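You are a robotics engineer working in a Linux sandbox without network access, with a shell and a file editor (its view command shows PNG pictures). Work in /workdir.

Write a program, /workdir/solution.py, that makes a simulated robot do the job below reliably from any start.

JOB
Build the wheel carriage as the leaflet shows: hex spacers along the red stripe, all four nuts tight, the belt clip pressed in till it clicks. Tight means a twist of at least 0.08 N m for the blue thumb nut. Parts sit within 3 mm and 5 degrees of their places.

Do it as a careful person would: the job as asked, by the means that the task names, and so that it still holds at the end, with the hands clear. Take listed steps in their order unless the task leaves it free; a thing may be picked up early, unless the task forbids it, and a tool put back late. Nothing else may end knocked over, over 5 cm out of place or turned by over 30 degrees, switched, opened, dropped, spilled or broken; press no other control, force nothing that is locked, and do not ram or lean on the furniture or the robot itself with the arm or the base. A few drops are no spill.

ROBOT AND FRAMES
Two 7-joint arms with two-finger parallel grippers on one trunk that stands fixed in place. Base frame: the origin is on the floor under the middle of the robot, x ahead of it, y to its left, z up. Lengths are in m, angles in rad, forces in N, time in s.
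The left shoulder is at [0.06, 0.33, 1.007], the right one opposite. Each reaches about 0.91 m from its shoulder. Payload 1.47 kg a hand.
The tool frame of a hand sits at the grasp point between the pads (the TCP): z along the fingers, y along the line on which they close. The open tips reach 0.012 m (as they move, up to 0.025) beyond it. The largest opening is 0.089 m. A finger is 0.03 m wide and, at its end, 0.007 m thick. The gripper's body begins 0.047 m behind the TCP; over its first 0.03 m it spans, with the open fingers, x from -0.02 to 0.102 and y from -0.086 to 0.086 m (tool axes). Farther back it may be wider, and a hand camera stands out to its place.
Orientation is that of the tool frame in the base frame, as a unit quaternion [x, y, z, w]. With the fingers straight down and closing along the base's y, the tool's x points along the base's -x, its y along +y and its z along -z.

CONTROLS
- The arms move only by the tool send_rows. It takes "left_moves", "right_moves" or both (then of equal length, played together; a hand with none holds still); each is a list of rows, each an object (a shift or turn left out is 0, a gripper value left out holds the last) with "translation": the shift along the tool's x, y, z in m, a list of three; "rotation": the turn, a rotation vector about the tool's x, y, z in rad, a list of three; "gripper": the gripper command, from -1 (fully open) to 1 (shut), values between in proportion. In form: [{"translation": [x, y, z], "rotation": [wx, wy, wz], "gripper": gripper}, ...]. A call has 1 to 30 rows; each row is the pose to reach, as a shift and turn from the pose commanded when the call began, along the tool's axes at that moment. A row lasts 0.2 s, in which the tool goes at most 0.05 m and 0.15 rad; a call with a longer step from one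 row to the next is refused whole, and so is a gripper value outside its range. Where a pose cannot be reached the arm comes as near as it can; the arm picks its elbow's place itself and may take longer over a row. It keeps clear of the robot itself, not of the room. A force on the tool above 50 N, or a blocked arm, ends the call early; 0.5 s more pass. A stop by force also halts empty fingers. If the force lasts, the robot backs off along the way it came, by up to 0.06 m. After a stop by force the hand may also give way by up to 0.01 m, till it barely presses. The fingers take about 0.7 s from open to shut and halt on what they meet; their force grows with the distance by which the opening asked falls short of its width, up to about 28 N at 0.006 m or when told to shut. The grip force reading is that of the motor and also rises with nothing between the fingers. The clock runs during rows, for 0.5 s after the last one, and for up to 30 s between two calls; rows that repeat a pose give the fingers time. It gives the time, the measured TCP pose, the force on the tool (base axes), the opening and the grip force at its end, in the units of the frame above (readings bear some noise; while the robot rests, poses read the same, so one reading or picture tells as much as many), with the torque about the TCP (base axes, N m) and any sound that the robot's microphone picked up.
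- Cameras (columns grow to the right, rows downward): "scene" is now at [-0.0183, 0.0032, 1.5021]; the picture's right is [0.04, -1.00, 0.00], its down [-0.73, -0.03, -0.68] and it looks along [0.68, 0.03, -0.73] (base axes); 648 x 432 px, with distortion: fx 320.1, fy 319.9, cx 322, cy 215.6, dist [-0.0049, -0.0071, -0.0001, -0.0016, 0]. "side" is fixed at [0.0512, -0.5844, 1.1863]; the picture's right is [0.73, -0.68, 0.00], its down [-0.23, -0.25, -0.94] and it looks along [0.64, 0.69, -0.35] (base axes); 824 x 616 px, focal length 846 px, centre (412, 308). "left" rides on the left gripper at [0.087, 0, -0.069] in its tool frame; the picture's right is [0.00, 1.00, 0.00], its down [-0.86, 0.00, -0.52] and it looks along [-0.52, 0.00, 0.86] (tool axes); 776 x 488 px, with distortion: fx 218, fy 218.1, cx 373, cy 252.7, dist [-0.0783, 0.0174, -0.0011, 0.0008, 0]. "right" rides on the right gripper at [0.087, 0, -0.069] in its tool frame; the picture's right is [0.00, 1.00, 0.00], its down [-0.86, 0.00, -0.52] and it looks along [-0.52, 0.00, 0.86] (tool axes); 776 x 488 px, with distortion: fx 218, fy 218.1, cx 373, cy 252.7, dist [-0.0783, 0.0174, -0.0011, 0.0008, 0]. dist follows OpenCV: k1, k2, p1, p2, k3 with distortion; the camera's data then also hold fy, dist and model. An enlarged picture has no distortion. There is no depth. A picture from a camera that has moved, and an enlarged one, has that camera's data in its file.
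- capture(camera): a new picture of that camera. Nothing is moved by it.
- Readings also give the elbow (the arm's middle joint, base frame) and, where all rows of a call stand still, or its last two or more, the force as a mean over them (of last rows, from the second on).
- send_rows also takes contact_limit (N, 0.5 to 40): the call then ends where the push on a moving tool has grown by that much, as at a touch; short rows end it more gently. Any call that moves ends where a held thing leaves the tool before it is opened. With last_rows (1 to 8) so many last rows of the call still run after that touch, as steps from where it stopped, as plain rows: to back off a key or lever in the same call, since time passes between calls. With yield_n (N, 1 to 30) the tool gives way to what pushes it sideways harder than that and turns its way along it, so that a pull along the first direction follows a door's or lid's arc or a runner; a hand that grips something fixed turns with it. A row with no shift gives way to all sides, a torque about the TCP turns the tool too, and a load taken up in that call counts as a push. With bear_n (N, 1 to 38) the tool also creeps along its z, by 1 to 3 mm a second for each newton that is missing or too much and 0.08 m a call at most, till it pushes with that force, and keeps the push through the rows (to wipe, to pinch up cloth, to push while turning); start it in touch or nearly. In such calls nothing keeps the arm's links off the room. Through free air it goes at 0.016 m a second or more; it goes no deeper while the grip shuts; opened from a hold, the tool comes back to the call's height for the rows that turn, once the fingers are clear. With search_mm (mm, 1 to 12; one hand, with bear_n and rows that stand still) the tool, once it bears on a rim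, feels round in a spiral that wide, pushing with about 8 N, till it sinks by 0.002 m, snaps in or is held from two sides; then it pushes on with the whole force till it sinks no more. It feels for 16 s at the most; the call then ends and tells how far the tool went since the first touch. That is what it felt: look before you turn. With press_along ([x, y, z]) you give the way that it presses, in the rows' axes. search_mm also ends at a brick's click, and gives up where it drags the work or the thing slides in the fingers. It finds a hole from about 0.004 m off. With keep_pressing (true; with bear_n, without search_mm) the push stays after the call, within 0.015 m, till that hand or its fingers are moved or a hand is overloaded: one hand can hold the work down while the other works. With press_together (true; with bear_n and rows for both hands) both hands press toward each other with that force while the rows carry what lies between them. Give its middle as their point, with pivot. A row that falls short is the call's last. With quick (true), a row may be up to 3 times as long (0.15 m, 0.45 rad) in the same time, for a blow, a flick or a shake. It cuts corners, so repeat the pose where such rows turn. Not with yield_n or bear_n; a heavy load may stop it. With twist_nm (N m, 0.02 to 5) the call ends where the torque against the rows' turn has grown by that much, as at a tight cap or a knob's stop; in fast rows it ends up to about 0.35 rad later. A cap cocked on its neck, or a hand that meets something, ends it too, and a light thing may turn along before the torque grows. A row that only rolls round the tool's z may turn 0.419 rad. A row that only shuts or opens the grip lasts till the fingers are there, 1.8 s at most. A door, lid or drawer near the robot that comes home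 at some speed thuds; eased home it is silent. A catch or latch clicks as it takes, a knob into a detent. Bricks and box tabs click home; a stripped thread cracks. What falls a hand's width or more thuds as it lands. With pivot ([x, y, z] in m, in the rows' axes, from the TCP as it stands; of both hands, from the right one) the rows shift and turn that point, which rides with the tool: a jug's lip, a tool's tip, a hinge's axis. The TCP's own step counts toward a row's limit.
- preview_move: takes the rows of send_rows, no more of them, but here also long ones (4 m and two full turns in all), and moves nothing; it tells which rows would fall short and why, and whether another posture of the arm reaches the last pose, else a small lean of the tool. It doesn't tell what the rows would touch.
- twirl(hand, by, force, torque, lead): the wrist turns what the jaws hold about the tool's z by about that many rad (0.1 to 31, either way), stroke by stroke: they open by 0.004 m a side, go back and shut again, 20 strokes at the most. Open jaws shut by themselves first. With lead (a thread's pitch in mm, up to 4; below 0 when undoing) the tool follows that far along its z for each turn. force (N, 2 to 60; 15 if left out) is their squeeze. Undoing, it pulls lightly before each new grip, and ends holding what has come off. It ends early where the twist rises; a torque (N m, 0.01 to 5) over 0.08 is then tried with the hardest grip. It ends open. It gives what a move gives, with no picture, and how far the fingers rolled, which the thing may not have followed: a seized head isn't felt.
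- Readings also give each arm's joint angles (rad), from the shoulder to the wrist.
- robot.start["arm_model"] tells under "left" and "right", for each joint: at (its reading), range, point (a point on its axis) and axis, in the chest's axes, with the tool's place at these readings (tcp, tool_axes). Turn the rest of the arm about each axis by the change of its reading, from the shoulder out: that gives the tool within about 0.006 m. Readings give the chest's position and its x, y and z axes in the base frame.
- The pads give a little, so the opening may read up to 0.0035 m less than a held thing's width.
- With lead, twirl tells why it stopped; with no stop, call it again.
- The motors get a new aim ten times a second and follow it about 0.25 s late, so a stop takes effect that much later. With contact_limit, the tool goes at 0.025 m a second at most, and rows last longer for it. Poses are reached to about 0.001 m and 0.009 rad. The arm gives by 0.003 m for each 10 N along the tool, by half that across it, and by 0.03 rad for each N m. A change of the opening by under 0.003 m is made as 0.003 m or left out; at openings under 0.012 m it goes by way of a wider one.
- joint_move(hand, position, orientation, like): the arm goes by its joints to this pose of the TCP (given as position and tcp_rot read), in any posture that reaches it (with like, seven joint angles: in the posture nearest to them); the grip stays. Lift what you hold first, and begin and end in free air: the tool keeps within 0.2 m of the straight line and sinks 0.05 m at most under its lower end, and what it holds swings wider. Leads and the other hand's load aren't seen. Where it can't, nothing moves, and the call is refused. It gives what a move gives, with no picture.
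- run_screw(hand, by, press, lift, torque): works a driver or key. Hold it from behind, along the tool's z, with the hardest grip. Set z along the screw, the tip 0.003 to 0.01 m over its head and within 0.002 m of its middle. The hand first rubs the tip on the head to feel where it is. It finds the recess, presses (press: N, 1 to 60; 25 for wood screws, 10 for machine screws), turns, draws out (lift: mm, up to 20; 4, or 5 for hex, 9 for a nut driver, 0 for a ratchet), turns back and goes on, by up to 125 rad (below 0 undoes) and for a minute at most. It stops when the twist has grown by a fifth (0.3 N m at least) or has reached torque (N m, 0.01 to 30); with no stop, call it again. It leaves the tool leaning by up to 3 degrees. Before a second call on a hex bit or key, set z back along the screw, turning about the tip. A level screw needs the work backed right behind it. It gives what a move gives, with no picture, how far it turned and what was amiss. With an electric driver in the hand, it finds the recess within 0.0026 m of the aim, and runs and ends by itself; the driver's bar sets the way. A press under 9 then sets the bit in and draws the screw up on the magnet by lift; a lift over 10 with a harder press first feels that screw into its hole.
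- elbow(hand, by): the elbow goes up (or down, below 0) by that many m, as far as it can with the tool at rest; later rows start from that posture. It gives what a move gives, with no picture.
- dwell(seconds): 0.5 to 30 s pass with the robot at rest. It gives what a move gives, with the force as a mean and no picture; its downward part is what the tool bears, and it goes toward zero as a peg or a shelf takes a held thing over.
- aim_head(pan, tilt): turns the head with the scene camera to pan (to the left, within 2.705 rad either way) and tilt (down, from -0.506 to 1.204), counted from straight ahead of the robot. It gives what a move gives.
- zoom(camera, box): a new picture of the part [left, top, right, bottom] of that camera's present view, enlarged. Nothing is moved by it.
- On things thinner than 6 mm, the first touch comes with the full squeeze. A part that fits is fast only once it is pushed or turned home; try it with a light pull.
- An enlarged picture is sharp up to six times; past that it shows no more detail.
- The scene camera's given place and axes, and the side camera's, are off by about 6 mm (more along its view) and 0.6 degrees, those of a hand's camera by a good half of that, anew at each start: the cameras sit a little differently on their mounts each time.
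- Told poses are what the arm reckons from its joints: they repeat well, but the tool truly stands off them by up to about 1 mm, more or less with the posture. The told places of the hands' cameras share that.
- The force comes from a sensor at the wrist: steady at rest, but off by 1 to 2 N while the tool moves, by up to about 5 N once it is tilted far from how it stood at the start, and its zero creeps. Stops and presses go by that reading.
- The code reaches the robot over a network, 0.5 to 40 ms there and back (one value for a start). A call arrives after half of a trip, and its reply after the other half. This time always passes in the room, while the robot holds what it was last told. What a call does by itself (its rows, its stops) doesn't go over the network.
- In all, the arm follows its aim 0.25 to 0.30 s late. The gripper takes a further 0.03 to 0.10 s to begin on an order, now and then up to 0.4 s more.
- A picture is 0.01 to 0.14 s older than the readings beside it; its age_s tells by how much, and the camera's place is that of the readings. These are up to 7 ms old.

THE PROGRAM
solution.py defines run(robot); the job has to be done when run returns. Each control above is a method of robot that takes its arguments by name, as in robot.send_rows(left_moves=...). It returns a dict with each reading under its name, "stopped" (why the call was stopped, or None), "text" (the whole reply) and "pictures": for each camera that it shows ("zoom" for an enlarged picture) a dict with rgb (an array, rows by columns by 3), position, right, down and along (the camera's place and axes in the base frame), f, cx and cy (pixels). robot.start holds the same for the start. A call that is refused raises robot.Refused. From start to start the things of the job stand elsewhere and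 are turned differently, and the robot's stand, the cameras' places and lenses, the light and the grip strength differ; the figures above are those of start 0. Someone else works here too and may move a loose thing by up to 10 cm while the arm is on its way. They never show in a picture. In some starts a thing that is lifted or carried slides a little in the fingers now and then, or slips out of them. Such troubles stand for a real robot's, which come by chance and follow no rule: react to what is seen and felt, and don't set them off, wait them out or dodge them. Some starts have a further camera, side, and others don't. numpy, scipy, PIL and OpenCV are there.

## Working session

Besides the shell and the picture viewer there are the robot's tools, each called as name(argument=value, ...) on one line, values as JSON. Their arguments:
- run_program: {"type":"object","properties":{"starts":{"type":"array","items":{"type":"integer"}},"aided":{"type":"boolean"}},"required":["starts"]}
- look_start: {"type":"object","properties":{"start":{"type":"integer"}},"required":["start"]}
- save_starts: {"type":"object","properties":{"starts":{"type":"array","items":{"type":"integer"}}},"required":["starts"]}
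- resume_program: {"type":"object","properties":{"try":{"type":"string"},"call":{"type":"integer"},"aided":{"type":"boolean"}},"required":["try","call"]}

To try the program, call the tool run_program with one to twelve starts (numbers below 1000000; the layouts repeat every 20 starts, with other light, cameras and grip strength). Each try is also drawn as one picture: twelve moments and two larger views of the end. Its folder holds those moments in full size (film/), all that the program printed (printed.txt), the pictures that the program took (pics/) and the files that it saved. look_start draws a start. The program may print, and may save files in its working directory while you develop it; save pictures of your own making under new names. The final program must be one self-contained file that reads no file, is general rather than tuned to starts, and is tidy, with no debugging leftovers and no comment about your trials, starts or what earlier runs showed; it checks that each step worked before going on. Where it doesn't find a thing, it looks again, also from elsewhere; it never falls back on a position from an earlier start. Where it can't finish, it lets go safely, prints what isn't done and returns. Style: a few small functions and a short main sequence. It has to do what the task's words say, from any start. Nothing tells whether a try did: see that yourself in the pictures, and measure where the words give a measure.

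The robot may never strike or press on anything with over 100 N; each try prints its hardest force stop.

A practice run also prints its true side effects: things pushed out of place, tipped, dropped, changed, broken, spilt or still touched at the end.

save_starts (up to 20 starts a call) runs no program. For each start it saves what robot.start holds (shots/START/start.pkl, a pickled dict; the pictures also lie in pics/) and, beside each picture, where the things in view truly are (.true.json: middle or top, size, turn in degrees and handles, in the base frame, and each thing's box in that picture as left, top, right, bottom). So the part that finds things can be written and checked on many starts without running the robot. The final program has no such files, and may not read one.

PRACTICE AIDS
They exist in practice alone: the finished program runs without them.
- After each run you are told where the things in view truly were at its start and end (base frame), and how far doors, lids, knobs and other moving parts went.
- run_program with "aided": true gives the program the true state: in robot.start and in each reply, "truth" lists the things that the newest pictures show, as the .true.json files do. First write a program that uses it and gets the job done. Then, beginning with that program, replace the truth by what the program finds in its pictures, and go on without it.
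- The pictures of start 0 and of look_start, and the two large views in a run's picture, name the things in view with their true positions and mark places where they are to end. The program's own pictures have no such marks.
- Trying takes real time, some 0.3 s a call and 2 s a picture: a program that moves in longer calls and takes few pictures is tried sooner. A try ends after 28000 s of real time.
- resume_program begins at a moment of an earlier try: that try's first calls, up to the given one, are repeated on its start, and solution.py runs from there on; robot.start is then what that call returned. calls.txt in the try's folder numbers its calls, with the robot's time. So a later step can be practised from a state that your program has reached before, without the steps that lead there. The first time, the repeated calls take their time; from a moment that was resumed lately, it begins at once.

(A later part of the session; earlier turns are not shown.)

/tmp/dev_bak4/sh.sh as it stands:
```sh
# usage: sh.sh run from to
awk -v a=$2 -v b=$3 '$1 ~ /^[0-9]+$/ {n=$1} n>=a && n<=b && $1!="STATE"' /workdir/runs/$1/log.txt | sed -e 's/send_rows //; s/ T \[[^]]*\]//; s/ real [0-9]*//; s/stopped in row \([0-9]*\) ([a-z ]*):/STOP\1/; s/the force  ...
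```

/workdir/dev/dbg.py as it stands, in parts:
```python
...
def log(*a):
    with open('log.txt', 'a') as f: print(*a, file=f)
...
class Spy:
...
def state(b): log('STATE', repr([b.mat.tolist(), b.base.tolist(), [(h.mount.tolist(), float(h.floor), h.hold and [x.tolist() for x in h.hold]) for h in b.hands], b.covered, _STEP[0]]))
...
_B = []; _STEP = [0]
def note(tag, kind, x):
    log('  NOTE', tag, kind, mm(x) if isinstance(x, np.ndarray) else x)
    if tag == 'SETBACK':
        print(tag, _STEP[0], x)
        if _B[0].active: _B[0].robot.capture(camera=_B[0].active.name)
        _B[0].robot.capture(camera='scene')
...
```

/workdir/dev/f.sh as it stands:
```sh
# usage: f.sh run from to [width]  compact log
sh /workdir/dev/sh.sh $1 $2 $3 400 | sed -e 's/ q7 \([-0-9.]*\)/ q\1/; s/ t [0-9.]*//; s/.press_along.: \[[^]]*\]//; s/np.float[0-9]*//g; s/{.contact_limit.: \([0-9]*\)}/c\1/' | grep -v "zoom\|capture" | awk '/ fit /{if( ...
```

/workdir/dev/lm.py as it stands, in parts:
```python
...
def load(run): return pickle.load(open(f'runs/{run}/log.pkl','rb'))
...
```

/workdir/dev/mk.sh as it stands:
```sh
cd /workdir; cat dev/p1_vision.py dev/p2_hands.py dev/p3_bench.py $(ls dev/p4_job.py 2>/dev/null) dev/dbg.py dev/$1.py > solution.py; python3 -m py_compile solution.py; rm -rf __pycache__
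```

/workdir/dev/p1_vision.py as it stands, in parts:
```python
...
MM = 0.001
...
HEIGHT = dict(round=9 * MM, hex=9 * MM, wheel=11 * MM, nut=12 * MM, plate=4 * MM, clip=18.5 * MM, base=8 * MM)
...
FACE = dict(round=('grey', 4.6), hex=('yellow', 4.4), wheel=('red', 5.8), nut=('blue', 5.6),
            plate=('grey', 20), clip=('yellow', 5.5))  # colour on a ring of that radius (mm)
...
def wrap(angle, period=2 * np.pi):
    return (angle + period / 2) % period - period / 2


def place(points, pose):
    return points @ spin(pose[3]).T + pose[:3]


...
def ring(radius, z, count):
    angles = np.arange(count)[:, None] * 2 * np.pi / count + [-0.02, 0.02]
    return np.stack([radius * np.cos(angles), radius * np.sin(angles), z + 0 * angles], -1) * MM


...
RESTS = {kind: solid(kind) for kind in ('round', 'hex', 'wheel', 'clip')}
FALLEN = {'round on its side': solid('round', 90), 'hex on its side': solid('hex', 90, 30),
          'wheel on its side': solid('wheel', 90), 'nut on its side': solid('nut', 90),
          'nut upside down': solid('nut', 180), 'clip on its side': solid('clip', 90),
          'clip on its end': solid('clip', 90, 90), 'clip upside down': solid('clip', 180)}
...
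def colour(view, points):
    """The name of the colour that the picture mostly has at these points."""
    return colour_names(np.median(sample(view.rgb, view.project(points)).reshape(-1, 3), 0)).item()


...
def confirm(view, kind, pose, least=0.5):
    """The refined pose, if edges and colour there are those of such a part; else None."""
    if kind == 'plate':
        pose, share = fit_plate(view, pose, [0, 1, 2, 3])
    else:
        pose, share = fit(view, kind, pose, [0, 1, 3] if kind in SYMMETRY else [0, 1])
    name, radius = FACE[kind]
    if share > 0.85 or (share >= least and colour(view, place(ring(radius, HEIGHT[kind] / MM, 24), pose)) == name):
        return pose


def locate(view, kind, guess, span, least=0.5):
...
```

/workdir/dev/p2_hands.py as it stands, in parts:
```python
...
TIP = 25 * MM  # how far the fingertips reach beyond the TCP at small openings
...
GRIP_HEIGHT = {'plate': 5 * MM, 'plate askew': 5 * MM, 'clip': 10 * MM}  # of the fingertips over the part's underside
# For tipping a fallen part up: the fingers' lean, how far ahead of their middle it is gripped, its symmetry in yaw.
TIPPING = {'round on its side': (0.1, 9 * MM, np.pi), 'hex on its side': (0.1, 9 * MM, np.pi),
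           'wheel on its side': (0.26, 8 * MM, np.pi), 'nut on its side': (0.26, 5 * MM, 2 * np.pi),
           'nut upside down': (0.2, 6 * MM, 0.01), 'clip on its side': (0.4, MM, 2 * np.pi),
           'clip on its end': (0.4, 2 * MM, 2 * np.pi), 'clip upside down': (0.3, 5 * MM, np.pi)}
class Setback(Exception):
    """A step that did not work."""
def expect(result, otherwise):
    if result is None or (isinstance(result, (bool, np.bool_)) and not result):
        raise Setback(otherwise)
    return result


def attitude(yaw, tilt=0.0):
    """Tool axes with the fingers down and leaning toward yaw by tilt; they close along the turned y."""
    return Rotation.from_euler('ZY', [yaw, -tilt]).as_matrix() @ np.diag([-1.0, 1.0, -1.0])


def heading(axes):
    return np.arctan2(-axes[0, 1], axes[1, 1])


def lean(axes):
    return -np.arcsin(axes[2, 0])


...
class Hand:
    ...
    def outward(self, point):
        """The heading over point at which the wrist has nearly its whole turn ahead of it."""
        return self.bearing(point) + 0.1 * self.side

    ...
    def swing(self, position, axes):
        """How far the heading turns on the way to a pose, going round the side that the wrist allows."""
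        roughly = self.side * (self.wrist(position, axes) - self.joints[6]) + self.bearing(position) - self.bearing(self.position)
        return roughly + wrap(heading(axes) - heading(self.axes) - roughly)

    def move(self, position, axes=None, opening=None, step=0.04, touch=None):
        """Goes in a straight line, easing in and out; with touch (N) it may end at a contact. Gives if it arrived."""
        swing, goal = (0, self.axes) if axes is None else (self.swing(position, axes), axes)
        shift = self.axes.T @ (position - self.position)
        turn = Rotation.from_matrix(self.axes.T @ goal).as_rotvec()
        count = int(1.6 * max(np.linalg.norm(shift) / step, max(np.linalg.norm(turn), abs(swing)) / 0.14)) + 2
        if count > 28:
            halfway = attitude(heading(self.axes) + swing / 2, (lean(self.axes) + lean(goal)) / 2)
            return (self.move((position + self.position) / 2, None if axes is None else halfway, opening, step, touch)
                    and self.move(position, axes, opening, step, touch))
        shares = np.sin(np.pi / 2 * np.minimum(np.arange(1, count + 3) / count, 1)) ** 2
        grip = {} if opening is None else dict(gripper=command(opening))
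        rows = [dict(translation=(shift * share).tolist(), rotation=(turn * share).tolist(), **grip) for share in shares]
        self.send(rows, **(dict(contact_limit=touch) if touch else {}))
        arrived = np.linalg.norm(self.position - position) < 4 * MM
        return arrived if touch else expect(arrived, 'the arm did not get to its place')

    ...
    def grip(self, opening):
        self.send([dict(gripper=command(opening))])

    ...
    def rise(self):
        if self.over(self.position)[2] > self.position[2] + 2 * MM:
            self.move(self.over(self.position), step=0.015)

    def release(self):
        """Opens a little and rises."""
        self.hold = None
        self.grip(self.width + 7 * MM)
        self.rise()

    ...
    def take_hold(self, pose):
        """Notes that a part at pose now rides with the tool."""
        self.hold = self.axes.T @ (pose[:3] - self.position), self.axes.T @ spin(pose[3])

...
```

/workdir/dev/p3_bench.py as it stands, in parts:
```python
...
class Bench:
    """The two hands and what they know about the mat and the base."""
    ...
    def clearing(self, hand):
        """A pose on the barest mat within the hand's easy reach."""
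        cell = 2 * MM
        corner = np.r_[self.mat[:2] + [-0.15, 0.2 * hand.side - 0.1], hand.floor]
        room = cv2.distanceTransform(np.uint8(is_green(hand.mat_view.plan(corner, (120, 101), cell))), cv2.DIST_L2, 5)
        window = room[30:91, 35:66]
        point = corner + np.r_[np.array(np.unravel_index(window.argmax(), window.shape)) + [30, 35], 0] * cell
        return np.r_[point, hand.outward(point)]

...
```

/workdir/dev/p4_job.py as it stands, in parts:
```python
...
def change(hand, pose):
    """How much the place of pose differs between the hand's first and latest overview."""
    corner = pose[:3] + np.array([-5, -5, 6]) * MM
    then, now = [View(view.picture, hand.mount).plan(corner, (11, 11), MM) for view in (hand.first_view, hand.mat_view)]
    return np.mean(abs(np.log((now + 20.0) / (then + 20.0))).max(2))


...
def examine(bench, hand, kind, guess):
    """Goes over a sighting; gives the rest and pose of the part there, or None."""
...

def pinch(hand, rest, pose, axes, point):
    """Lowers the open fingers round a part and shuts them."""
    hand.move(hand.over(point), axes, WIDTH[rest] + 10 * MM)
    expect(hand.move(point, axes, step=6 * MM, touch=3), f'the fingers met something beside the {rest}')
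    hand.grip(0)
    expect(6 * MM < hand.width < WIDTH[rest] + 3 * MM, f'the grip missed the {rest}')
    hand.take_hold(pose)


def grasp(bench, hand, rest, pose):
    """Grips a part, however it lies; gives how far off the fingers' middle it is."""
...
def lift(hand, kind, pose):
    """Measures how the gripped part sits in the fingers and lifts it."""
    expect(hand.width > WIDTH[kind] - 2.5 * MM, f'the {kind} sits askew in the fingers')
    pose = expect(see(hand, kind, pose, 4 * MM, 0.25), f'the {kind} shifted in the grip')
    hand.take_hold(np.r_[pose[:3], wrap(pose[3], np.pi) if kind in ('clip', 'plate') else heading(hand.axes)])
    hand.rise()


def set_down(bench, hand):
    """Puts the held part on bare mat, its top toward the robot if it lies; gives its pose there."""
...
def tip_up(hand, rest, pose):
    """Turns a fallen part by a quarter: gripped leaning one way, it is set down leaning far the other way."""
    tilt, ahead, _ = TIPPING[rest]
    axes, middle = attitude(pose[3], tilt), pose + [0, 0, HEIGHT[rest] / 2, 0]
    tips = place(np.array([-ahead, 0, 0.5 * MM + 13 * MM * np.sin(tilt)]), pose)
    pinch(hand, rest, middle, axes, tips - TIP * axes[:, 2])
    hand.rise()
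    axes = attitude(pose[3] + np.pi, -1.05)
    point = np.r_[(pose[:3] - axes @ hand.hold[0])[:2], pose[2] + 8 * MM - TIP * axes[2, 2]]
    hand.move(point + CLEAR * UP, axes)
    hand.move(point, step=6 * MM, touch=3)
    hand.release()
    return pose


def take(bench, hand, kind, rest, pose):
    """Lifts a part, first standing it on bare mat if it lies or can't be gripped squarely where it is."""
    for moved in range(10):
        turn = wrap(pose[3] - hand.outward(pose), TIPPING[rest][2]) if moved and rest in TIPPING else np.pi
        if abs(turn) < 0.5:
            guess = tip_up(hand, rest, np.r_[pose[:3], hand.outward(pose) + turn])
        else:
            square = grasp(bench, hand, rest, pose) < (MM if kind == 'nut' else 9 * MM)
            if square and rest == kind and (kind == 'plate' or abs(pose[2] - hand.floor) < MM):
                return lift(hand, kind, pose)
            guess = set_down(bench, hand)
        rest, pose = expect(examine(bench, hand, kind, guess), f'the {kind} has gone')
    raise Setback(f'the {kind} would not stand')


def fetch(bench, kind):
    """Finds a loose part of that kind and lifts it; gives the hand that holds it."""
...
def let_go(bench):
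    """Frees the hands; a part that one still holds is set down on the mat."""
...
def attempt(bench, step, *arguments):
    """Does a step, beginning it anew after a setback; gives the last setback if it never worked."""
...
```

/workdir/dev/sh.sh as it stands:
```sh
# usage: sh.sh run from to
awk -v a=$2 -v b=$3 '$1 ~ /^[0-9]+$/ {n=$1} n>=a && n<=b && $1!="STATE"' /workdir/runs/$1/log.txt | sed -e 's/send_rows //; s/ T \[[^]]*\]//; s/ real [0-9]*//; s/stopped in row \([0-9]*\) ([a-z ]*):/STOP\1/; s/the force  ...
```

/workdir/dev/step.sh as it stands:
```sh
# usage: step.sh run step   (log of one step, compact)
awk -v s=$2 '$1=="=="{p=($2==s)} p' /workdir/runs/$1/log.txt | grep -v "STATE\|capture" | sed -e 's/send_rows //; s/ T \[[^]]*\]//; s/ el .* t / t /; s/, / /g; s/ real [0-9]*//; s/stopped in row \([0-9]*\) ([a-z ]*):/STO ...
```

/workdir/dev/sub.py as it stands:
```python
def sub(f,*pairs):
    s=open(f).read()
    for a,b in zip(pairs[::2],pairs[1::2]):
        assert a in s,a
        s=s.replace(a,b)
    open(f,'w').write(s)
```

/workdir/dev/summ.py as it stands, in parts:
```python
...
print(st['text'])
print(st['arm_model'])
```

```bash
cd /workdir; cp -r dev /tmp/dev_bak5; python3 - <<'E'
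import sys; sys.path.insert(0,'dev')
from sub import sub
sub('dev/p1_vision.py',
"""    name, radius = FACE[kind]
    if share > 0.85 or (share >= least and colour(view, place(ring(radius, HEIGHT[kind] / MM, 24), pose)) == name):
        return pose
""",
"""    name, radius = FACE[kind]
    seen = colour(view, place(ring(radius, HEIGHT[kind] / MM, 24), pose))
    if (share >= least and seen == name) or (share > 0.85 and seen != FACE['wheel'][0]):
        return pose
""")
sub('dev/p2_hands.py',
"""    def move(self, position, axes=None, opening=None, step=0.04, touch=None):
        \"\"\"Goes in a straight line, easing in and out; with touch (N) it may end at a contact. Gives if it arrived.\"\"\"
""",
"""    def turn_upright(self, position, axes):
        \"\"\"Does the swing from or to a far backward lean upright, lest the forearm sweep sideways.\"\"\"
        for end in (self.axes, axes):
            if lean(end) < -0.6 and abs(self.swing(position, axes)) > 0.5:
                self.move(self.position, attitude(heading(end)))

    def move(self, position, axes=None, opening=None, step=0.04, touch=None):
        \"\"\"Goes in a straight line, easing in and out; with touch (N) it may end at a contact. Gives if it arrived.\"\"\"
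        if axes is not None:
            self.turn_upright(position, axes)
""")
sub('dev/p4_job.py',
"""def pinch(hand, rest, pose, axes, point):
""",
"""def squared(hand, rest, yaw):
    \"\"\"The yaw of a lying part in the shut fingers: their opening tells whether it lies along or across them.\"\"\"
    length, breadth = np.ptp(np.vstack(RESTS[rest]), axis=0)[:2]
    across = abs(hand.width - length) < abs(hand.width - breadth)
    return yaw + wrap(heading(hand.axes) + across * np.pi / 2 - yaw, np.pi)


def pinch(hand, rest, pose, axes, point):
""",
"""f'the grip missed the {rest}')
    hand.take_hold(pose)
""",
"""f'the grip missed the {rest}')
    hand.take_hold(np.r_[pose[:3], squared(hand, rest, pose[3])] if rest in FALLEN else pose)
""",
"""    hand.move(point, step=6 * MM, touch=3)
    hand.release()
    return pose
""",
"""    hand.move(point, step=6 * MM, touch=3)
    hand.release()
""",
"""    for moved in range(10):
        turn = wrap(pose[3] - hand.outward(pose), TIPPING[rest][2]) if moved and rest in TIPPING else np.pi
        if abs(turn) < 0.5:
            guess = tip_up(hand, rest, np.r_[pose[:3], hand.outward(pose) + turn])
        else:
            square = grasp(bench, hand, rest, pose) < (MM if kind == 'nut' else 9 * MM)
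            if square and rest == kind and (kind == 'plate' or abs(pose[2] - hand.floor) < MM):
                return lift(hand, kind, pose)
            guess = set_down(bench, hand)
        rest, pose = expect(examine(bench, hand, kind, guess), f'the {kind} has gone')
    raise Setback(f'the {kind} would not stand')
""",
"""    for _ in range(6):
        centred = grasp(bench, hand, rest, pose) < (MM if kind == 'nut' else 9 * MM)
        if centred and rest == kind and (kind == 'plate' or abs(pose[2] - hand.floor) < MM):
            return lift(hand, kind, pose)
        before, laid = rest, set_down(bench, hand)
        rest, pose = expect(examine(bench, hand, kind, laid), f'the {kind} has gone')
        if rest == before and rest in TIPPING:
            pose[3] += wrap(laid[3] - pose[3], np.pi)
            turn = wrap(pose[3] - hand.outward(pose), TIPPING[rest][2])
            if abs(turn) < 0.3:
                tip_up(hand, rest, np.r_[pose[:3], hand.outward(pose) + turn])
                rest, pose = expect(examine(bench, hand, kind, pose), f'the {kind} has gone')
    raise Setback(f'the {kind} would not stand')
""")
E
grep -h "e \[-\?1[67][0-9]\.[0-9], \(59\|60\)" runs/026_start20/log.txt runs/026_start19/log.txt runs/026_start18/log.txt| sed 's/.* p \(\[[^]]*\]\) e \(\[[^]]*\]\).* el \(\[[^]]*\]\).*/\1 \2 \3/' | awk 'NR%4==1' | head -20; grep -n "wall\|press" runs/026_start20/*.txt | head; ls runs/026_start20 | head -20
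```

```text
[731.6, -183.6, 844.5] [-172.1, 60.0, 0.3] [0.33, -0.39, 1.12]
[728.6, -241.2, 843.7] [-179.4, 60.1, 0.3] [0.32, -0.4, 1.13]
[726.5, -239.4, 843.9] [179.8, 60.3, 0.2] [0.32, -0.42, 1.12]
[722.7, -183.1, 848.0] [-172.5, 60.2, 0.1] [0.33, -0.4, 1.12]
[719.5, -183.1, 847.9] [-172.4, 60.0, -0.1] [0.32, -0.39, 1.14]
[731.4, -188.3, 848.5] [-172.3, 60.3, 0.2] [0.33, -0.41, 1.11]
[726.2, -240.5, 847.9] [179.9, 60.3, -0.2] [0.31, -0.39, 1.15]
[713.7, -240.4, 848.1] [179.2, 59.8, -0.7] [0.31, -0.41, 1.14]
[721.3, -168.3, 847.5] [-172.5, 59.9, 0.2] [0.33, -0.39, 1.12]
[718.8, -163.1, 847.4] [171.6, 60.2, -0.8] [0.32, -0.29, 1.15]
[719.2, 231.2, 848.0] [-164.9, 60.2, 0.0] [0.32, 0.31, 1.15]
[722.6, 224.8, 847.6] [-179.4, 60.0, 0.6] [0.33, 0.42, 1.09]
[711.0, 173.7, 847.7] [172.4, 60.3, -0.0] [0.33, 0.41, 1.11]
[716.5, 197.3, 847.5] [172.4, 60.2, 0.1] [0.33, 0.45, 1.05]
runs/026_start20/log.txt:379:298 send_rows right 24 {'contact_limit': 3} p [724.1, -240.6, 839.6] e [-142.0, 53.4, 8.9] F [0.0, 0.2, -0.1] T [0.01, -0.02, -0.03] w 24.0 28.4 el [0.28, -0.47, 1.15] q7 -1.578 t 680.2 real 742 stopped in row 7 (right hand): the arm was blocked (forearm on something ou {'the right forearm leant on something, up to 63 N': '', 'hardest press of base, trunk or arm so far': '62 N', 'stops so far': 2}
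runs/026_start20/log.txt:380:299 send_rows right 1  p [722.0, -239.0, 839.4] e [-141.6, 53.4, 9.1] F [0.3, 0.5, 0.2] T [-0.04, 0.03, -0.05] w 31.3 0.1 el [0.28, -0.47, 1.15] q7 -1.578 t 681.7 real 744  {'the right forearm leant on something, up to 62 N': '', 'hardest press of base, trunk or arm so far': '62 N', 'stops so far': 2}
runs/026_start20/log.txt:381:300 send_rows right 4  p [720.8, -237.9, 838.8] e [-141.7, 53.3, 8.8] F [-0.1, 0.3, 0.6] T [-0.03, 0.03, -0.04] w 31.3 0.0 el [0.28, -0.47, 1.15] q7 -1.576 t 682.5 real 745 stopped in row 2 (right hand): the arm was blocked (forearm on something ou {'the right forearm leant on something, up to 58 N': '', 'hardest press of base, trunk or arm so far': '62 N', 'stops so far': 3}
runs/026_start20/log.txt:383:301 send_rows left 1  p [578.4, 238.1, 958.3] e [5.7, 0.0, -0.2] F [-0.1, -0.3, 0.7] T [0.06, -0.02, -0.01] w 88.8 0.0 el [0.17, 0.34, 1.28] q7 -2.786 t 684.1 real 746  {'the right forearm leant on something, up to 50 N': '', 'hardest press of base, trunk or arm so far': '62 N', 'stops so far': 3}
runs/026_start20/log.txt:384:302 send_rows right 1  p [720.1, -237.6, 839.2] e [-141.2, 53.3, 9.2] F [-0.2, 0.2, 0.6] T [-0.03, 0.03, -0.04] w 38.3 0.0 el [0.28, -0.47, 1.15] q7 -1.576 t 685.3 real 747  {'the right forearm leant on something, up to 45 N': '', 'hardest press of base, trunk or arm so far': '62 N', 'stops so far': 3}
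runs/026_start20/log.txt:385:303 send_rows right 4  p [718.6, -236.1, 837.5] e [-141.7, 53.2, 8.4] F [0.1, 0.5, 0.9] T [-0.07, 0.09, -0.06] w 38.3 0.0 el [0.28, -0.47, 1.15] q7 -1.573 t 686.2 real 747 stopped in row 2 (right hand): the arm was blocked (forearm on something ou {'the right forearm leant on something, up to 55 N': '', 'hardest press of base, trunk or arm so far': '62 N', 'stops so far': 4}
runs/026_start20/log.txt:386:304 send_rows right 5  p [716.3, -234.4, 836.6] e [-142.3, 53.0, 7.8] F [-0.2, 0.2, 0.7] T [-0.04, 0.05, -0.04] w 38.3 0.1 el [0.28, -0.47, 1.15] q7 -1.566 t 687.2 real 748 stopped in row 3 (right hand): the arm was blocked (forearm on something ou {'the right forearm leant on something, up to 51 N': '', 'hardest press of base, trunk or arm so far': '62 N', 'stops so far': 5}
runs/026_start20/log.txt:387:305 joint_move right 0 {'position': [0.6574999237060546, -0.17250007629394523, 0.9590000000000002], 'orientation': [0.0, 0.9915618937147881, 0.0, 0.12963414261969486], 'like': [-0.2, 0.4, 0.4, 1.8, -0.15, 1.1, np.float64(-2.741984149038954)]} p [716.0, -232.8, 835.1] e [-141.0, 52.8, 8.3] F [0.1, 0.3, 0.9] T [-0.06, 0.09, -0.04] w 38.3 0.1 el [0.28, -0.47, 1.15] q7 -1.571 t 688.1 real 749 stopped (right hand): the arm was blocked; the commanded pose is now the me {'the right forearm leant on something, up to 31 N': '', 'hardest press of base, trunk or arm so far': '62 N', 'stops so far': 6}
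runs/026_start20/log.txt:389:306 send_rows left 1  p [578.6, 237.9, 958.6] e [5.7, 0.0, -0.2] F [-0.2, -0.1, 0.3] T [0.02, -0.02, -0.01] w 88.8 0.1 el [0.17, 0.34, 1.28] q7 -2.787 t 689.6 real 750  {'the right forearm leant on something, up to 16 N': '', 'hardest press of base, trunk or arm so far': '62 N', 'stops so far': 6}
runs/026_start20/log.txt:390:307 send_rows right 1  p [715.2, -232.2, 835.0] e [-141.0, 52.7, 8.3] F [0.1, 0.4, 0.8] T [-0.06, 0.08, -0.05] w 45.1 0.0 el [0.28, -0.47, 1.15] q7 -1.571 t 690.6 real 751  {'the right forearm leant on something, up to 16 N': '', 'hardest press of base, trunk or arm so far': '62 N', 'stops so far': 6}
calls.txt
film
film.png
log.txt
pics
printed.txt
solution.py
```

```bash
cd /workdir; sh dev/f.sh 026_start20 290 298 230 's/xx//' ; echo; grep -h " right .* el " runs/024_start*/log.txt | sed 's/.* el \[\([^]]*\)\].*/\1/' | awk -F', ' '{print $2, $1, $3}' | sort -n | uniq -c | head -8
```

```text
290 right 8  p [728.0 -340.3 848.3] e [1.6 0.2 -0.1] F [-0.5 0.4 0.1] w 33.5 0.1 el [0.31 -0.38 1.16] q-2.993  
    fit clip [737.7 -244.33 748.34 19.27] share 0.36
  NOTE match ('clip on its side' (0.95)) [746.0 -240.5 748.34 15.0]
292 right 9  p [735.0 -242.8 848.7] e [15.1 -22.7 0.3] F [-0.3 -0.1 0.5] w 33.5 0.0 el [0.28 -0.39 1.2] q-2.927  
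293 right 23 {'cl': 3} p [735.7 -243.6 777.0] e [15.0 -23.2 0.1] F [-0.3 0.2 0.2] w 33.5 0.1 el [0.3 -0.39 1.17] q-2.857  
294 right 1  p [735.9 -243.7 777.2] e [15.2 -23.1 -0.4] F [0.2 0.1 0.6] w 24.0 27.8 el [0.3 -0.39 1.17] q-2.85  
295 right 11  p [736.0 -244.0 847.9] e [15.2 -23.1 -0.4] F [-0.1 0.3 0.1] w 24.0 28.2 el [0.28 -0.39 1.2] q-2.915  
296 right 23  p [731.3 -244.9 846.1] e [-74.9 18.5 0.0] F [-0.2 0.0 0.2] w 24.0 28.1 el [0.33 -0.36 1.13] q-1.751  
297 right 23  p [724.9 -244.0 843.8] e [-143.6 53.3 7.7] F [0.3 0.6 0.5] w 24.0 28.4 el [0.28 -0.47 1.15] q-1.576 STOP17 the arm was blocked; the commanded pose is  {'the right forearm leant on something up to 18 N': '' 'stops so 
298 right 24 {'cl': 3} p [724.1 -240.6 839.6] e [-142.0 53.4 8.9] F [0.0 0.2 -0.1] w 24.0 28.4 el [0.28 -0.47 1.15] q-1.578 STOP7 the arm was blocked (forearm on something ou {'the right forearm leant on something up to 63 N': '' 

      1 -0.5 0.1 1.25
      2 -0.46 0.07 1.27
      1 -0.46 0.07 1.28
      1 -0.44 0.07 1.28
      1 -0.44 0.17 1.26
      1 -0.43 0.26 1.2
      2 -0.43 0.26 1.21
      1 -0.42 0.26 1.21
```

View /workdir/runs/026_start20/film.png

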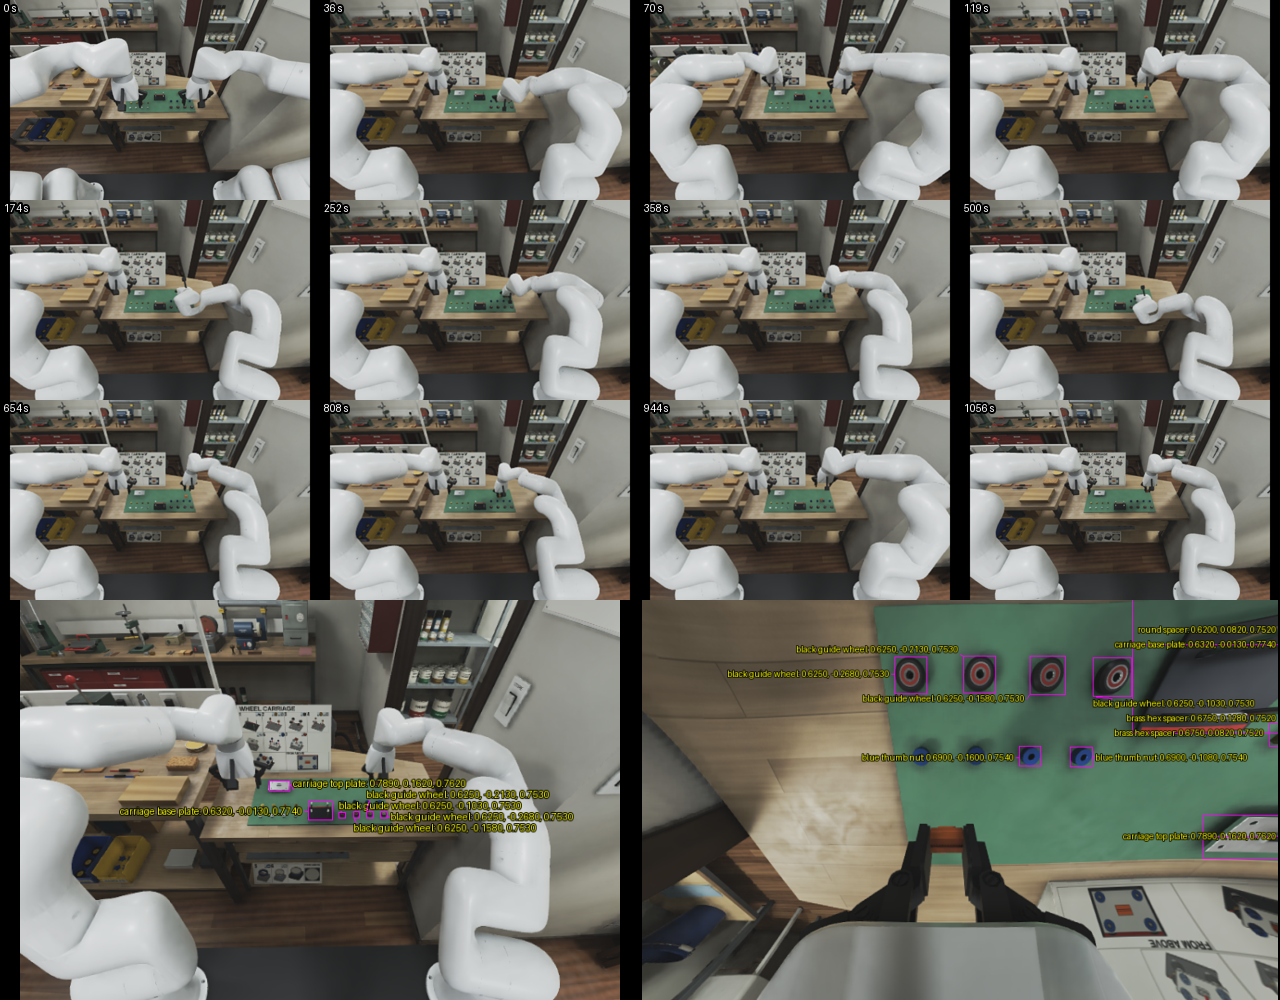

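```bash
cd /workdir; python3 - <<'E'
import sys; sys.path.insert(0,'dev')
from sub import sub
sub('dev/p2_hands.py',
"""# For tipping a fallen""", """TIPPING_YAW = 0.15  # toward the hand's own side, which keeps its elbow in
# For tipping a fallen""")
sub('dev/p3_bench.py',
"return np.r_[point, hand.outward(point)]", "return np.r_[point, TIPPING_YAW * hand.side]")
sub('dev/p4_job.py',
"""            pose[3] += wrap(laid[3] - pose[3], np.pi)
            turn = wrap(pose[3] - hand.outward(pose), TIPPING[rest][2])
            if abs(turn) < 0.3:
                tip_up(hand, rest, np.r_[pose[:3], hand.outward(pose) + turn])
""",
"""            yaw = pose[3] + wrap(laid[3] - pose[3], np.pi)
            if abs(wrap(yaw - TIPPING_YAW * hand.side, TIPPING[rest][2])) < 0.1:
                tip_up(hand, rest, np.r_[pose[:3], TIPPING_YAW * hand.side])
""")
import pickle
s=pickle.load(open('shots/0/start.pkl','rb'))
print([j['range'] for j in s['arm_model']['right']['joints']] if 'joints' in s['arm_model']['right'] else s['arm_model']['right'])
E
cat > dev/e13.py <<'E'
_comb, _survey, _examine, ON, OUT = comb, Bench.survey, examine, [None], []
def comb(b, hand, kind): return [c for c in _comb(b, hand, kind) if change(hand, c[2]) > 0.25] if hand is ON[0] else []
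Bench.survey = lambda b, hand, kind: _survey(b, hand, kind) if not ON[0] else [p for p in _survey(b, hand, kind) if change(hand, p) > 0.25] if hand is ON[0] else []
def examine(b, hand, kind, guess):
    r = _examine(b, hand, kind, guess); OUT.append(r and r[0].replace(kind, '').replace(' on its ', '') or ('up' if r else '-')); return r
@guard
def run(robot):
    robot = Spy(robot); b = Bench(robot); _B.append(b)
    y = [t for t in robot.truth if 'base' in t['name']][0]['centre'][1]
    plan = {-8: ['round'] * 6, -5: ['hex'] * 6, 7: ['nut'] * 6, -13: ['clip', 'clip', 'clip', 'wheel', 'wheel']}
    plan = plan[min(plan, key=lambda k: abs(k - y * 1e3))]
    attempt(b, get_ready); attempt(b, bring_base); hand = None
    for i, kind in enumerate(plan):
        if robot.n > 480: break
        log('== %d drop %s' % (30 + i, kind)); ON[0] = None; b.upset = False; state(b)
        try:
            if hand is None or hand.hold is None or kind != plan[i - 1]:
                let_go(b); hand = fetch(b, kind)
            goal = b.clearing(hand)
            hand.move(goal[:3] + [0, 0, (0.05, 0.075, 0.03)[i % 3] + TIP], attitude(goal[3] + i % 2 * hand.side * 1.2, (0.8, 0.5, 1.0, 0.7, 0.9, 0.6)[i]))
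            hand.hold = None; hand.grip(hand.width + 0.01); hand.rise()
        except Setback as e:
            print('X', e); let_go(b); continue
        ON[0] = hand; OUT[:] = [kind]; n0 = robot.n
        for k in range(3):
            try:
                hand = fetch(b, kind); OUT.append('OK %d' % (robot.n - n0)); break
            except Setback as e:
                OUT.append('!' + str(e)[:22]); note('SETBACK2', kind, e); let_go(b)
                if robot.n - n0 > 160: break
        print(' | '.join(OUT))
E
sh dev/mk.sh e13
```

```text
{'at': [1.11788, -0.51033, -0.44174, 2.10539, -0.21031, 1.50796, -2.4021], 'range': [[-3.05433, 3.05433], [-2.02458, 2.05949], [-3.05433, 3.05433], [-0.05236, 3.15905], [-3.05433, 3.05433], [-1.65806, 3.10669], [-3.05433, 3.05433]], 'point': [[0.06, -0.33, 0.0], [0.06, -0.33, 0.0], [-0.0026, -0.4587, 0.2557], [0.0357, -0.4313, 0.2789], [0.3026, -0.2094, 0.3323], [0.3026, -0.2094, 0.3323], [0.3585, -0.1582, 0.2352]], 'axis': [[0.0, 0.0, 1.0], [-0.8991, 0.4376, 0.0], [-0.2137, -0.4391, 0.8726], [-0.6495, 0.7311, 0.2088], [0.7367, 0.6731, -0.0648], [-0.6745, 0.7383, 0.0005], [-0.0018, -0.0009, -1.0]], 'slides': [False, False, False, False, False, False, False], 'tcp': [0.3583, -0.1584, 0.0854], 'tool_axes': [[-1.0, -0.0007, 0.0018], [-0.0007, 1.0, -0.0009], [-0.0018, -0.0009, -1.0]]}
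```

run_program(starts=[17,18,19,20], aided=true)

```text
start 17: the program ran to its end; ended at 445 s after 268 calls; force stops 0; side effects: carriage spacer00 is still touched; picture: runs/027_start17/film.png
truly, at the start (base frame, m): carriage base plate middle [0.748, -0.008, 0.774], turned -89.0 degrees; round spacer middle [0.631, 0.086, 0.752], turned -89.0 degrees; round spacer middle [0.63, 0.178, 0.752], turned -89.0 degrees; black guide wheel middle [0.639, -0.099, 0.753], turned -89.0 degrees; round spacer middle [0.63, 0.132, 0.752], turned -89.0 degrees; round spacer middle [0.629, 0.224, 0.752], turned -89.0 degrees; black guide wheel middle [0.64, -0.154, 0.753], turned -89.0 degrees; brass hex spacer middle [0.686, 0.087, 0.752], turned -89.0 degrees; brass hex spacer middle [0.685, 0.179, 0.752], turned -89.0 degrees; black guide wheel middle [0.641, -0.209, 0.753], turned -89.0 degrees; brass hex spacer middle [0.685, 0.133, 0.752], turned -89.0 degrees; brass hex spacer middle [0.684, 0.225, 0.752], turned -89.0 degrees; black guide wheel middle [0.641, -0.264, 0.753], turned -89.0 degrees; carriage top plate middle [0.8, 0.168, 0.762], turned -89.0 degrees; blue thumb nut middle [0.704, -0.103, 0.754], turned -89.0 degrees; blue thumb nut middle [0.705, -0.155, 0.754], turned -89.0 degrees
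truly, at the end (base frame, m): carriage base plate middle [0.636, -0.008, 0.774], turned -90.0 degrees; round spacer middle [0.73, 0.206, 0.825], turned 121.0 degrees; round spacer middle [0.63, 0.178, 0.752], turned -89.0 degrees; black guide wheel middle [0.639, -0.099, 0.753], turned -89.0 degrees; round spacer middle [0.63, 0.132, 0.752], turned -89.0 degrees; round spacer middle [0.629, 0.224, 0.752], turned -89.0 degrees; black guide wheel middle [0.64, -0.154, 0.753], turned -89.0 degrees; brass hex spacer middle [0.686, 0.087, 0.752], turned -89.0 degrees; brass hex spacer middle [0.685, 0.179, 0.752], turned -89.0 degrees; black guide wheel middle [0.641, -0.209, 0.753], turned -89.0 degrees; brass hex spacer middle [0.685, 0.133, 0.752], turned -89.0 degrees; brass hex spacer middle [0.684, 0.225, 0.752], turned -89.0 degrees; black guide wheel middle [0.641, -0.264, 0.753], turned -89.0 degrees; carriage top plate middle [0.8, 0.168, 0.762], turned -89.0 degrees; blue thumb nut middle [0.704, -0.103, 0.754], turned -89.0 degrees; blue thumb nut middle [0.705, -0.155, 0.754], turned -89.0 degrees
round | up | OK 11
round | up | OK 11
round | side | side | up | OK 69
round | up | OK 11
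round | up | OK 11
round | side | side | up | OK 73

start 18: the program ran to its end; ended at 551 s after 565 calls; force stops 0; side effects: none; picture: runs/027_start18/film.png
truly, at the start (base frame, m): carriage base plate middle [0.733, -0.005, 0.774], turned -93.0 degrees; round spacer middle [0.623, 0.096, 0.752], turned -93.0 degrees; round spacer middle [0.628, 0.188, 0.752], turned -93.0 degrees; black guide wheel middle [0.619, -0.089, 0.753], turned -93.0 degrees; round spacer middle [0.625, 0.142, 0.752], turned -93.0 degrees; round spacer middle [0.63, 0.234, 0.752], turned -93.0 degrees; black guide wheel middle [0.616, -0.144, 0.753], turned -93.0 degrees; brass hex spacer middle [0.678, 0.093, 0.752], turned -93.0 degrees; brass hex spacer middle [0.683, 0.185, 0.752], turned -93.0 degrees; black guide wheel middle [0.613, -0.199, 0.753], turned -93.0 degrees; brass hex spacer middle [0.68, 0.139, 0.752], turned -93.0 degrees; brass hex spacer middle [0.685, 0.231, 0.752], turned -93.0 degrees; black guide wheel middle [0.611, -0.254, 0.753], turned -93.0 degrees; carriage top plate middle [0.797, 0.167, 0.762], turned -93.0 degrees; blue thumb nut middle [0.684, -0.097, 0.754], turned -93.0 degrees; blue thumb nut middle [0.681, -0.149, 0.754], turned -93.0 degrees
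truly, at the end (base frame, m): carriage base plate middle [0.623, 0.002, 0.774], turned -90.0 degrees; round spacer middle [0.623, 0.096, 0.752], turned -93.0 degrees; round spacer middle [0.628, 0.188, 0.752], turned -93.0 degrees; black guide wheel middle [0.619, -0.089, 0.753], turned -93.0 degrees; round spacer middle [0.625, 0.142, 0.752], turned -93.0 degrees; round spacer middle [0.63, 0.234, 0.752], turned -93.0 degrees; black guide wheel middle [0.616, -0.144, 0.753], turned -93.0 degrees; brass hex spacer middle [0.723, 0.362, 0.744], turned 78.0 degrees; brass hex spacer middle [0.743, 0.222, 0.754], turned -35.0 degrees; black guide wheel middle [0.613, -0.199, 0.753], turned -93.0 degrees; brass hex spacer middle [0.749, 0.237, 0.754], turned -90.0 degrees; brass hex spacer middle [0.733, 0.186, 0.754], turned 172.0 degrees; black guide wheel middle [0.611, -0.254, 0.753], turned -93.0 degrees; carriage top plate middle [0.797, 0.168, 0.762], turned -92.0 degrees; blue thumb nut middle [0.684, -0.097, 0.754], turned -93.0 degrees; blue thumb nut middle [0.681, -0.149, 0.754], turned -93.0 degrees
hex | up | up | OK 22
hex | !the arm did not get to | !the arm did not get to | !the arm did not get to
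hex | !the arm did not get to | !the arm did not get to | !the arm did not get to
hex | !the arm did not get to | !the arm did not get to | !the arm did not get to
hex | !the arm did not get to | !the arm did not get to | !the arm did not get to

start 19: the program ran to its end; ended at 1055 s after 557 calls; force stops 0; side effects: carriage nut0 is still touched; picture: runs/027_start19/film.png
truly, at the start (base frame, m): carriage base plate middle [0.739, 0.007, 0.774], turned -91.0 degrees; round spacer middle [0.626, 0.104, 0.752], turned -91.0 degrees; round spacer middle [0.628, 0.196, 0.752], turned -91.0 degrees; black guide wheel middle [0.627, -0.081, 0.753], turned -91.0 degrees; round spacer middle [0.627, 0.15, 0.752], turned -91.0 degrees; round spacer middle [0.628, 0.242, 0.752], turned -91.0 degrees; black guide wheel middle [0.626, -0.136, 0.753], turned -91.0 degrees; brass hex spacer middle [0.681, 0.103, 0.752], turned -91.0 degrees; brass hex spacer middle [0.682, 0.195, 0.752], turned -91.0 degrees; black guide wheel middle [0.625, -0.191, 0.753], turned -91.0 degrees; brass hex spacer middle [0.682, 0.149, 0.752], turned -91.0 degrees; brass hex spacer middle [0.683, 0.241, 0.752], turned -91.0 degrees; black guide wheel middle [0.624, -0.246, 0.753], turned -91.0 degrees; carriage top plate middle [0.797, 0.181, 0.762], turned -91.0 degrees; blue thumb nut middle [0.692, -0.087, 0.754], turned -91.0 degrees; blue thumb nut middle [0.691, -0.139, 0.754], turned -91.0 degrees
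truly, at the end (base frame, m): carriage base plate middle [0.62, 0.006, 0.774], turned -90.0 degrees; round spacer middle [0.626, 0.104, 0.752], turned -91.0 degrees; round spacer middle [0.628, 0.196, 0.752], turned -91.0 degrees; black guide wheel middle [0.627, -0.081, 0.753], turned -91.0 degrees; round spacer middle [0.627, 0.15, 0.752], turned -91.0 degrees; round spacer middle [0.628, 0.242, 0.752], turned -91.0 degrees; black guide wheel middle [0.626, -0.136, 0.753], turned -91.0 degrees; brass hex spacer middle [0.681, 0.103, 0.752], turned -91.0 degrees; brass hex spacer middle [0.683, 0.195, 0.752], turned -91.0 degrees; black guide wheel middle [0.625, -0.191, 0.753], turned -91.0 degrees; brass hex spacer middle [0.682, 0.149, 0.752], turned -91.0 degrees; brass hex spacer middle [0.683, 0.241, 0.752], turned -91.0 degrees; black guide wheel middle [0.624, -0.246, 0.753], turned -91.0 degrees; carriage top plate middle [0.797, 0.181, 0.762], turned -91.0 degrees; blue thumb nut middle [0.732, -0.22, 0.828], turned 105.0 degrees; blue thumb nut middle [0.691, -0.139, 0.754], turned -91.0 degrees
nut | side | side | up | OK 67
nut | side | side | up | OK 74
nut | side | side | up | OK 67
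nut | side | side | up | OK 74
nut |  upside down |  upside down | side | side | up | OK 72
nut | side | !the grip missed the nu |  upside down | !a part is out of reach |  upside down |  upside down | side | side | up | OK 120

start 20: the program ran to its end; ended at 543 s after 248 calls; force stops 0; side effects: carriage wheel0 is still touched; picture: runs/027_start20/film.png
truly, at the start (base frame, m): carriage base plate middle [0.735, -0.013, 0.774], turned -90.0 degrees; round spacer middle [0.62, 0.082, 0.752], turned -90.0 degrees; round spacer middle [0.619, 0.174, 0.752], turned -90.0 degrees; black guide wheel middle [0.625, -0.103, 0.753], turned -90.0 degrees; round spacer middle [0.62, 0.128, 0.752], turned -90.0 degrees; round spacer middle [0.619, 0.22, 0.752], turned -90.0 degrees; black guide wheel middle [0.625, -0.158, 0.753], turned -90.0 degrees; brass hex spacer middle [0.675, 0.082, 0.752], turned -90.0 degrees; brass hex spacer middle [0.674, 0.174, 0.752], turned -90.0 degrees; black guide wheel middle [0.625, -0.213, 0.753], turned -90.0 degrees; brass hex spacer middle [0.675, 0.128, 0.752], turned -90.0 degrees; brass hex spacer middle [0.674, 0.22, 0.752], turned -90.0 degrees; black guide wheel middle [0.625, -0.268, 0.753], turned -90.0 degrees; carriage top plate middle [0.789, 0.162, 0.762], turned -90.0 degrees; blue thumb nut middle [0.69, -0.108, 0.754], turned -90.0 degrees; blue thumb nut middle [0.69, -0.16, 0.754], turned -90.0 degrees
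truly, at the end (base frame, m): carriage base plate middle [0.632, -0.013, 0.774], turned -90.0 degrees; round spacer middle [0.62, 0.082, 0.752], turned -90.0 degrees; round spacer middle [0.619, 0.174, 0.752], turned -90.0 degrees; black guide wheel middle [0.724, -0.196, 0.827], turned -70.0 degrees; round spacer middle [0.62, 0.128, 0.752], turned -90.0 degrees; round spacer middle [0.619, 0.22, 0.752], turned -90.0 degrees; black guide wheel middle [0.625, -0.158, 0.753], turned -90.0 degrees; brass hex spacer middle [0.675, 0.082, 0.752], turned -90.0 degrees; brass hex spacer middle [0.674, 0.174, 0.752], turned -90.0 degrees; black guide wheel middle [0.625, -0.213, 0.753], turned -90.0 degrees; brass hex spacer middle [0.675, 0.128, 0.752], turned -90.0 degrees; brass hex spacer middle [0.674, 0.22, 0.752], turned -90.0 degrees; black guide wheel middle [0.625, -0.268, 0.753], turned -90.0 degrees; carriage top plate middle [0.789, 0.162, 0.762], turned -90.0 degrees; blue thumb nut middle [0.69, -0.108, 0.754], turned -90.0 degrees; blue thumb nut middle [0.69, -0.16, 0.754], turned -90.0 degrees
clip |  upside down |  upside down | side | side | up | OK 73
clip | up | OK 13
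clip | side | side | up | OK 43
wheel | up | OK 11
wheel | up | OK 11
```

```bash
cd /workdir; grep -n "^== " runs/027_start18/log.txt; awk '$1=="=="{p=($2==31)} p' runs/027_start18/log.txt | grep -v "STATE\|zoom\| fit " | sed 's/ T \[[^]]*\]//; s/ real [0-9]*//' | cut -c1-330 | head -30
```

```text
1:== 0 get_ready 
43:== 1 bring_base 
60:== 30 drop hex
110:== 31 drop hex
742:== 32 drop hex
1411:== 33 drop hex
2090:== 34 drop hex
== 31 drop hex
92 send_rows left 18  p [733.6, 228.1, 847.8] e [77.2, -28.8, 0.0] F [-0.1, -0.5, 0.0] w 12.0 28.2 el [0.31, 0.25, 1.14] q7 -1.281 t 171.6  
93 send_rows left 1  p [733.6, 228.1, 847.9] e [77.6, -28.7, -0.0] F [0.0, -0.3, -0.3] w 22.5 0.0 el [0.31, 0.25, 1.14] q7 -1.278 t 172.5  
94 send_rows left 19  p [648.5, 161.7, 973.9] e [-0.1, -14.7, 0.1] F [0.1, -0.1, -0.1] w 88.8 0.0 el [0.2, 0.32, 1.27] q7 -2.672 t 176.9  
123 send_rows left 13  p [718.2, 357.9, 847.1] e [47.8, -0.1, -0.4] F [-0.1, -0.4, -0.1] w 21.9 0.0 el [0.3, 0.36, 1.18] q7 -2.26 t 192.3  
125 send_rows left 8  p [703.7, 417.6, 847.7] e [45.2, 1.2, -1.4] F [1.9, -3.4, -0.8] w 21.3 0.2 el [0.29, 0.39, 1.19] q7 -2.414 t 195.1 stopped in row 8 (left hand): the arm was blocked (hand on something outsid {'stops so far': 1}
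  NOTE SETBACK2 hex the arm did not get to its place
126 send_rows left 1  p [704.7, 415.4, 848.0] e [45.2, 1.2, -1.5] F [2.4, -5.7, -0.2] w 27.3 0.1 el [0.29, 0.39, 1.19] q7 -2.412 t 196.0  {'stops so far': 1}
127 send_rows right 1  p [567.6, -247.3, 973.0] e [-5.7, 0.1, 0.1] F [0.0, 0.1, 0.0] w 88.8 0.0 el [0.16, -0.34, 1.29] q7 -2.801 t 196.7  {'stops so far': 1}
128 send_rows left 15  p [647.8, 166.0, 972.9] e [0.5, -14.6, 0.1] F [0.0, -0.4, 0.1] w 88.8 0.1 el [0.2, 0.32, 1.27] q7 -2.658 t 200.3  {'stops so far': 1}
130 send_rows left 4  p [648.4, 162.0, 973.9] e [-0.0, -15.1, 0.1] F [0.1, -0.3, -0.1] w 88.8 0.1 el [0.2, 0.32, 1.27] q7 -2.656 t 202.1  {'stops so far': 1}
158 send_rows left 13  p [718.5, 357.6, 847.3] e [47.8, -0.2, 0.2] F [0.1, -0.1, 0.1] w 21.9 0.2 el [0.3, 0.37, 1.18] q7 -2.244 t 217.7  {'stops so far': 1}
160 send_rows left 8  p [703.1, 417.4, 847.6] e [45.2, 1.2, -0.8] F [1.0, -3.6, 0.5] w 21.3 0.1 el [0.29, 0.39, 1.19] q7 -2.396 t 220.5 stopped in row 8 (left hand): the arm was blocked (hand on something outsid {'stops so far': 2}
  NOTE SETBACK2 hex the arm did not get to its place
161 send_rows left 1  p [704.0, 415.4, 847.7] e [45.2, 1.2, -1.0] F [2.8, -5.9, 0.7] w 27.3 0.2 el [0.29, 0.39, 1.18] q7 -2.393 t 221.4  {'stops so far': 2}
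162 send_rows right 1  p [567.6, -247.2, 972.9] e [-5.7, 0.1, 0.1] F [0.1, 0.1, 0.1] w 88.8 0.0 el [0.16, -0.34, 1.29] q7 -2.8 t 222.1  {'stops so far': 2}
163 send_rows left 15  p [648.3, 166.0, 973.1] e [0.3, -14.7, 0.1] F [0.0, -0.4, 0.2] w 88.8 0.0 el [0.2, 0.33, 1.27] q7 -2.649 t 225.7  {'stops so far': 2}
165 send_rows left 4  p [648.0, 162.3, 973.6] e [-0.1, -14.7, 0.1] F [0.1, -0.2, 0.0] w 88.8 0.0 el [0.2, 0.33, 1.27] q7 -2.651 t 227.6  {'stops so far': 2}
193 send_rows left 13  p [718.6, 357.3, 848.0] e [47.5, -0.1, -0.3] F [0.2, -0.3, 0.2] w 21.9 0.0 el [0.3, 0.37, 1.18] q7 -2.241 t 243.5  {'stops so far': 2}
195 send_rows left 8  p [703.8, 417.5, 848.7] e [45.1, 1.1, -1.3] F [0.9, -4.3, 0.3] w 21.3 0.0 el [0.29, 0.4, 1.18] q7 -2.393 t 246.3 stopped in row 8 (left hand): the arm was blocked (hand on something outsid {'stops so far': 3}
  NOTE SETBACK2 hex the arm did not get to its place
196 send_rows left 1  p [704.3, 415.2, 848.8] e [44.9, 1.2, -1.5] F [1.4, -3.3, 0.2] w 27.9 0.1 el [0.29, 0.4, 1.18] q7 -2.393 t 247.7  {'stops so far': 3}
197 send_rows right 1  p [567.6, -246.6, 972.8] e [-5.7, 0.1, 0.1] F [-0.1, 0.2, 0.2] w 88.8 0.1 el [0.16, -0.34, 1.29] q7 -2.8 t 248.4  {'stops so far': 3}
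```

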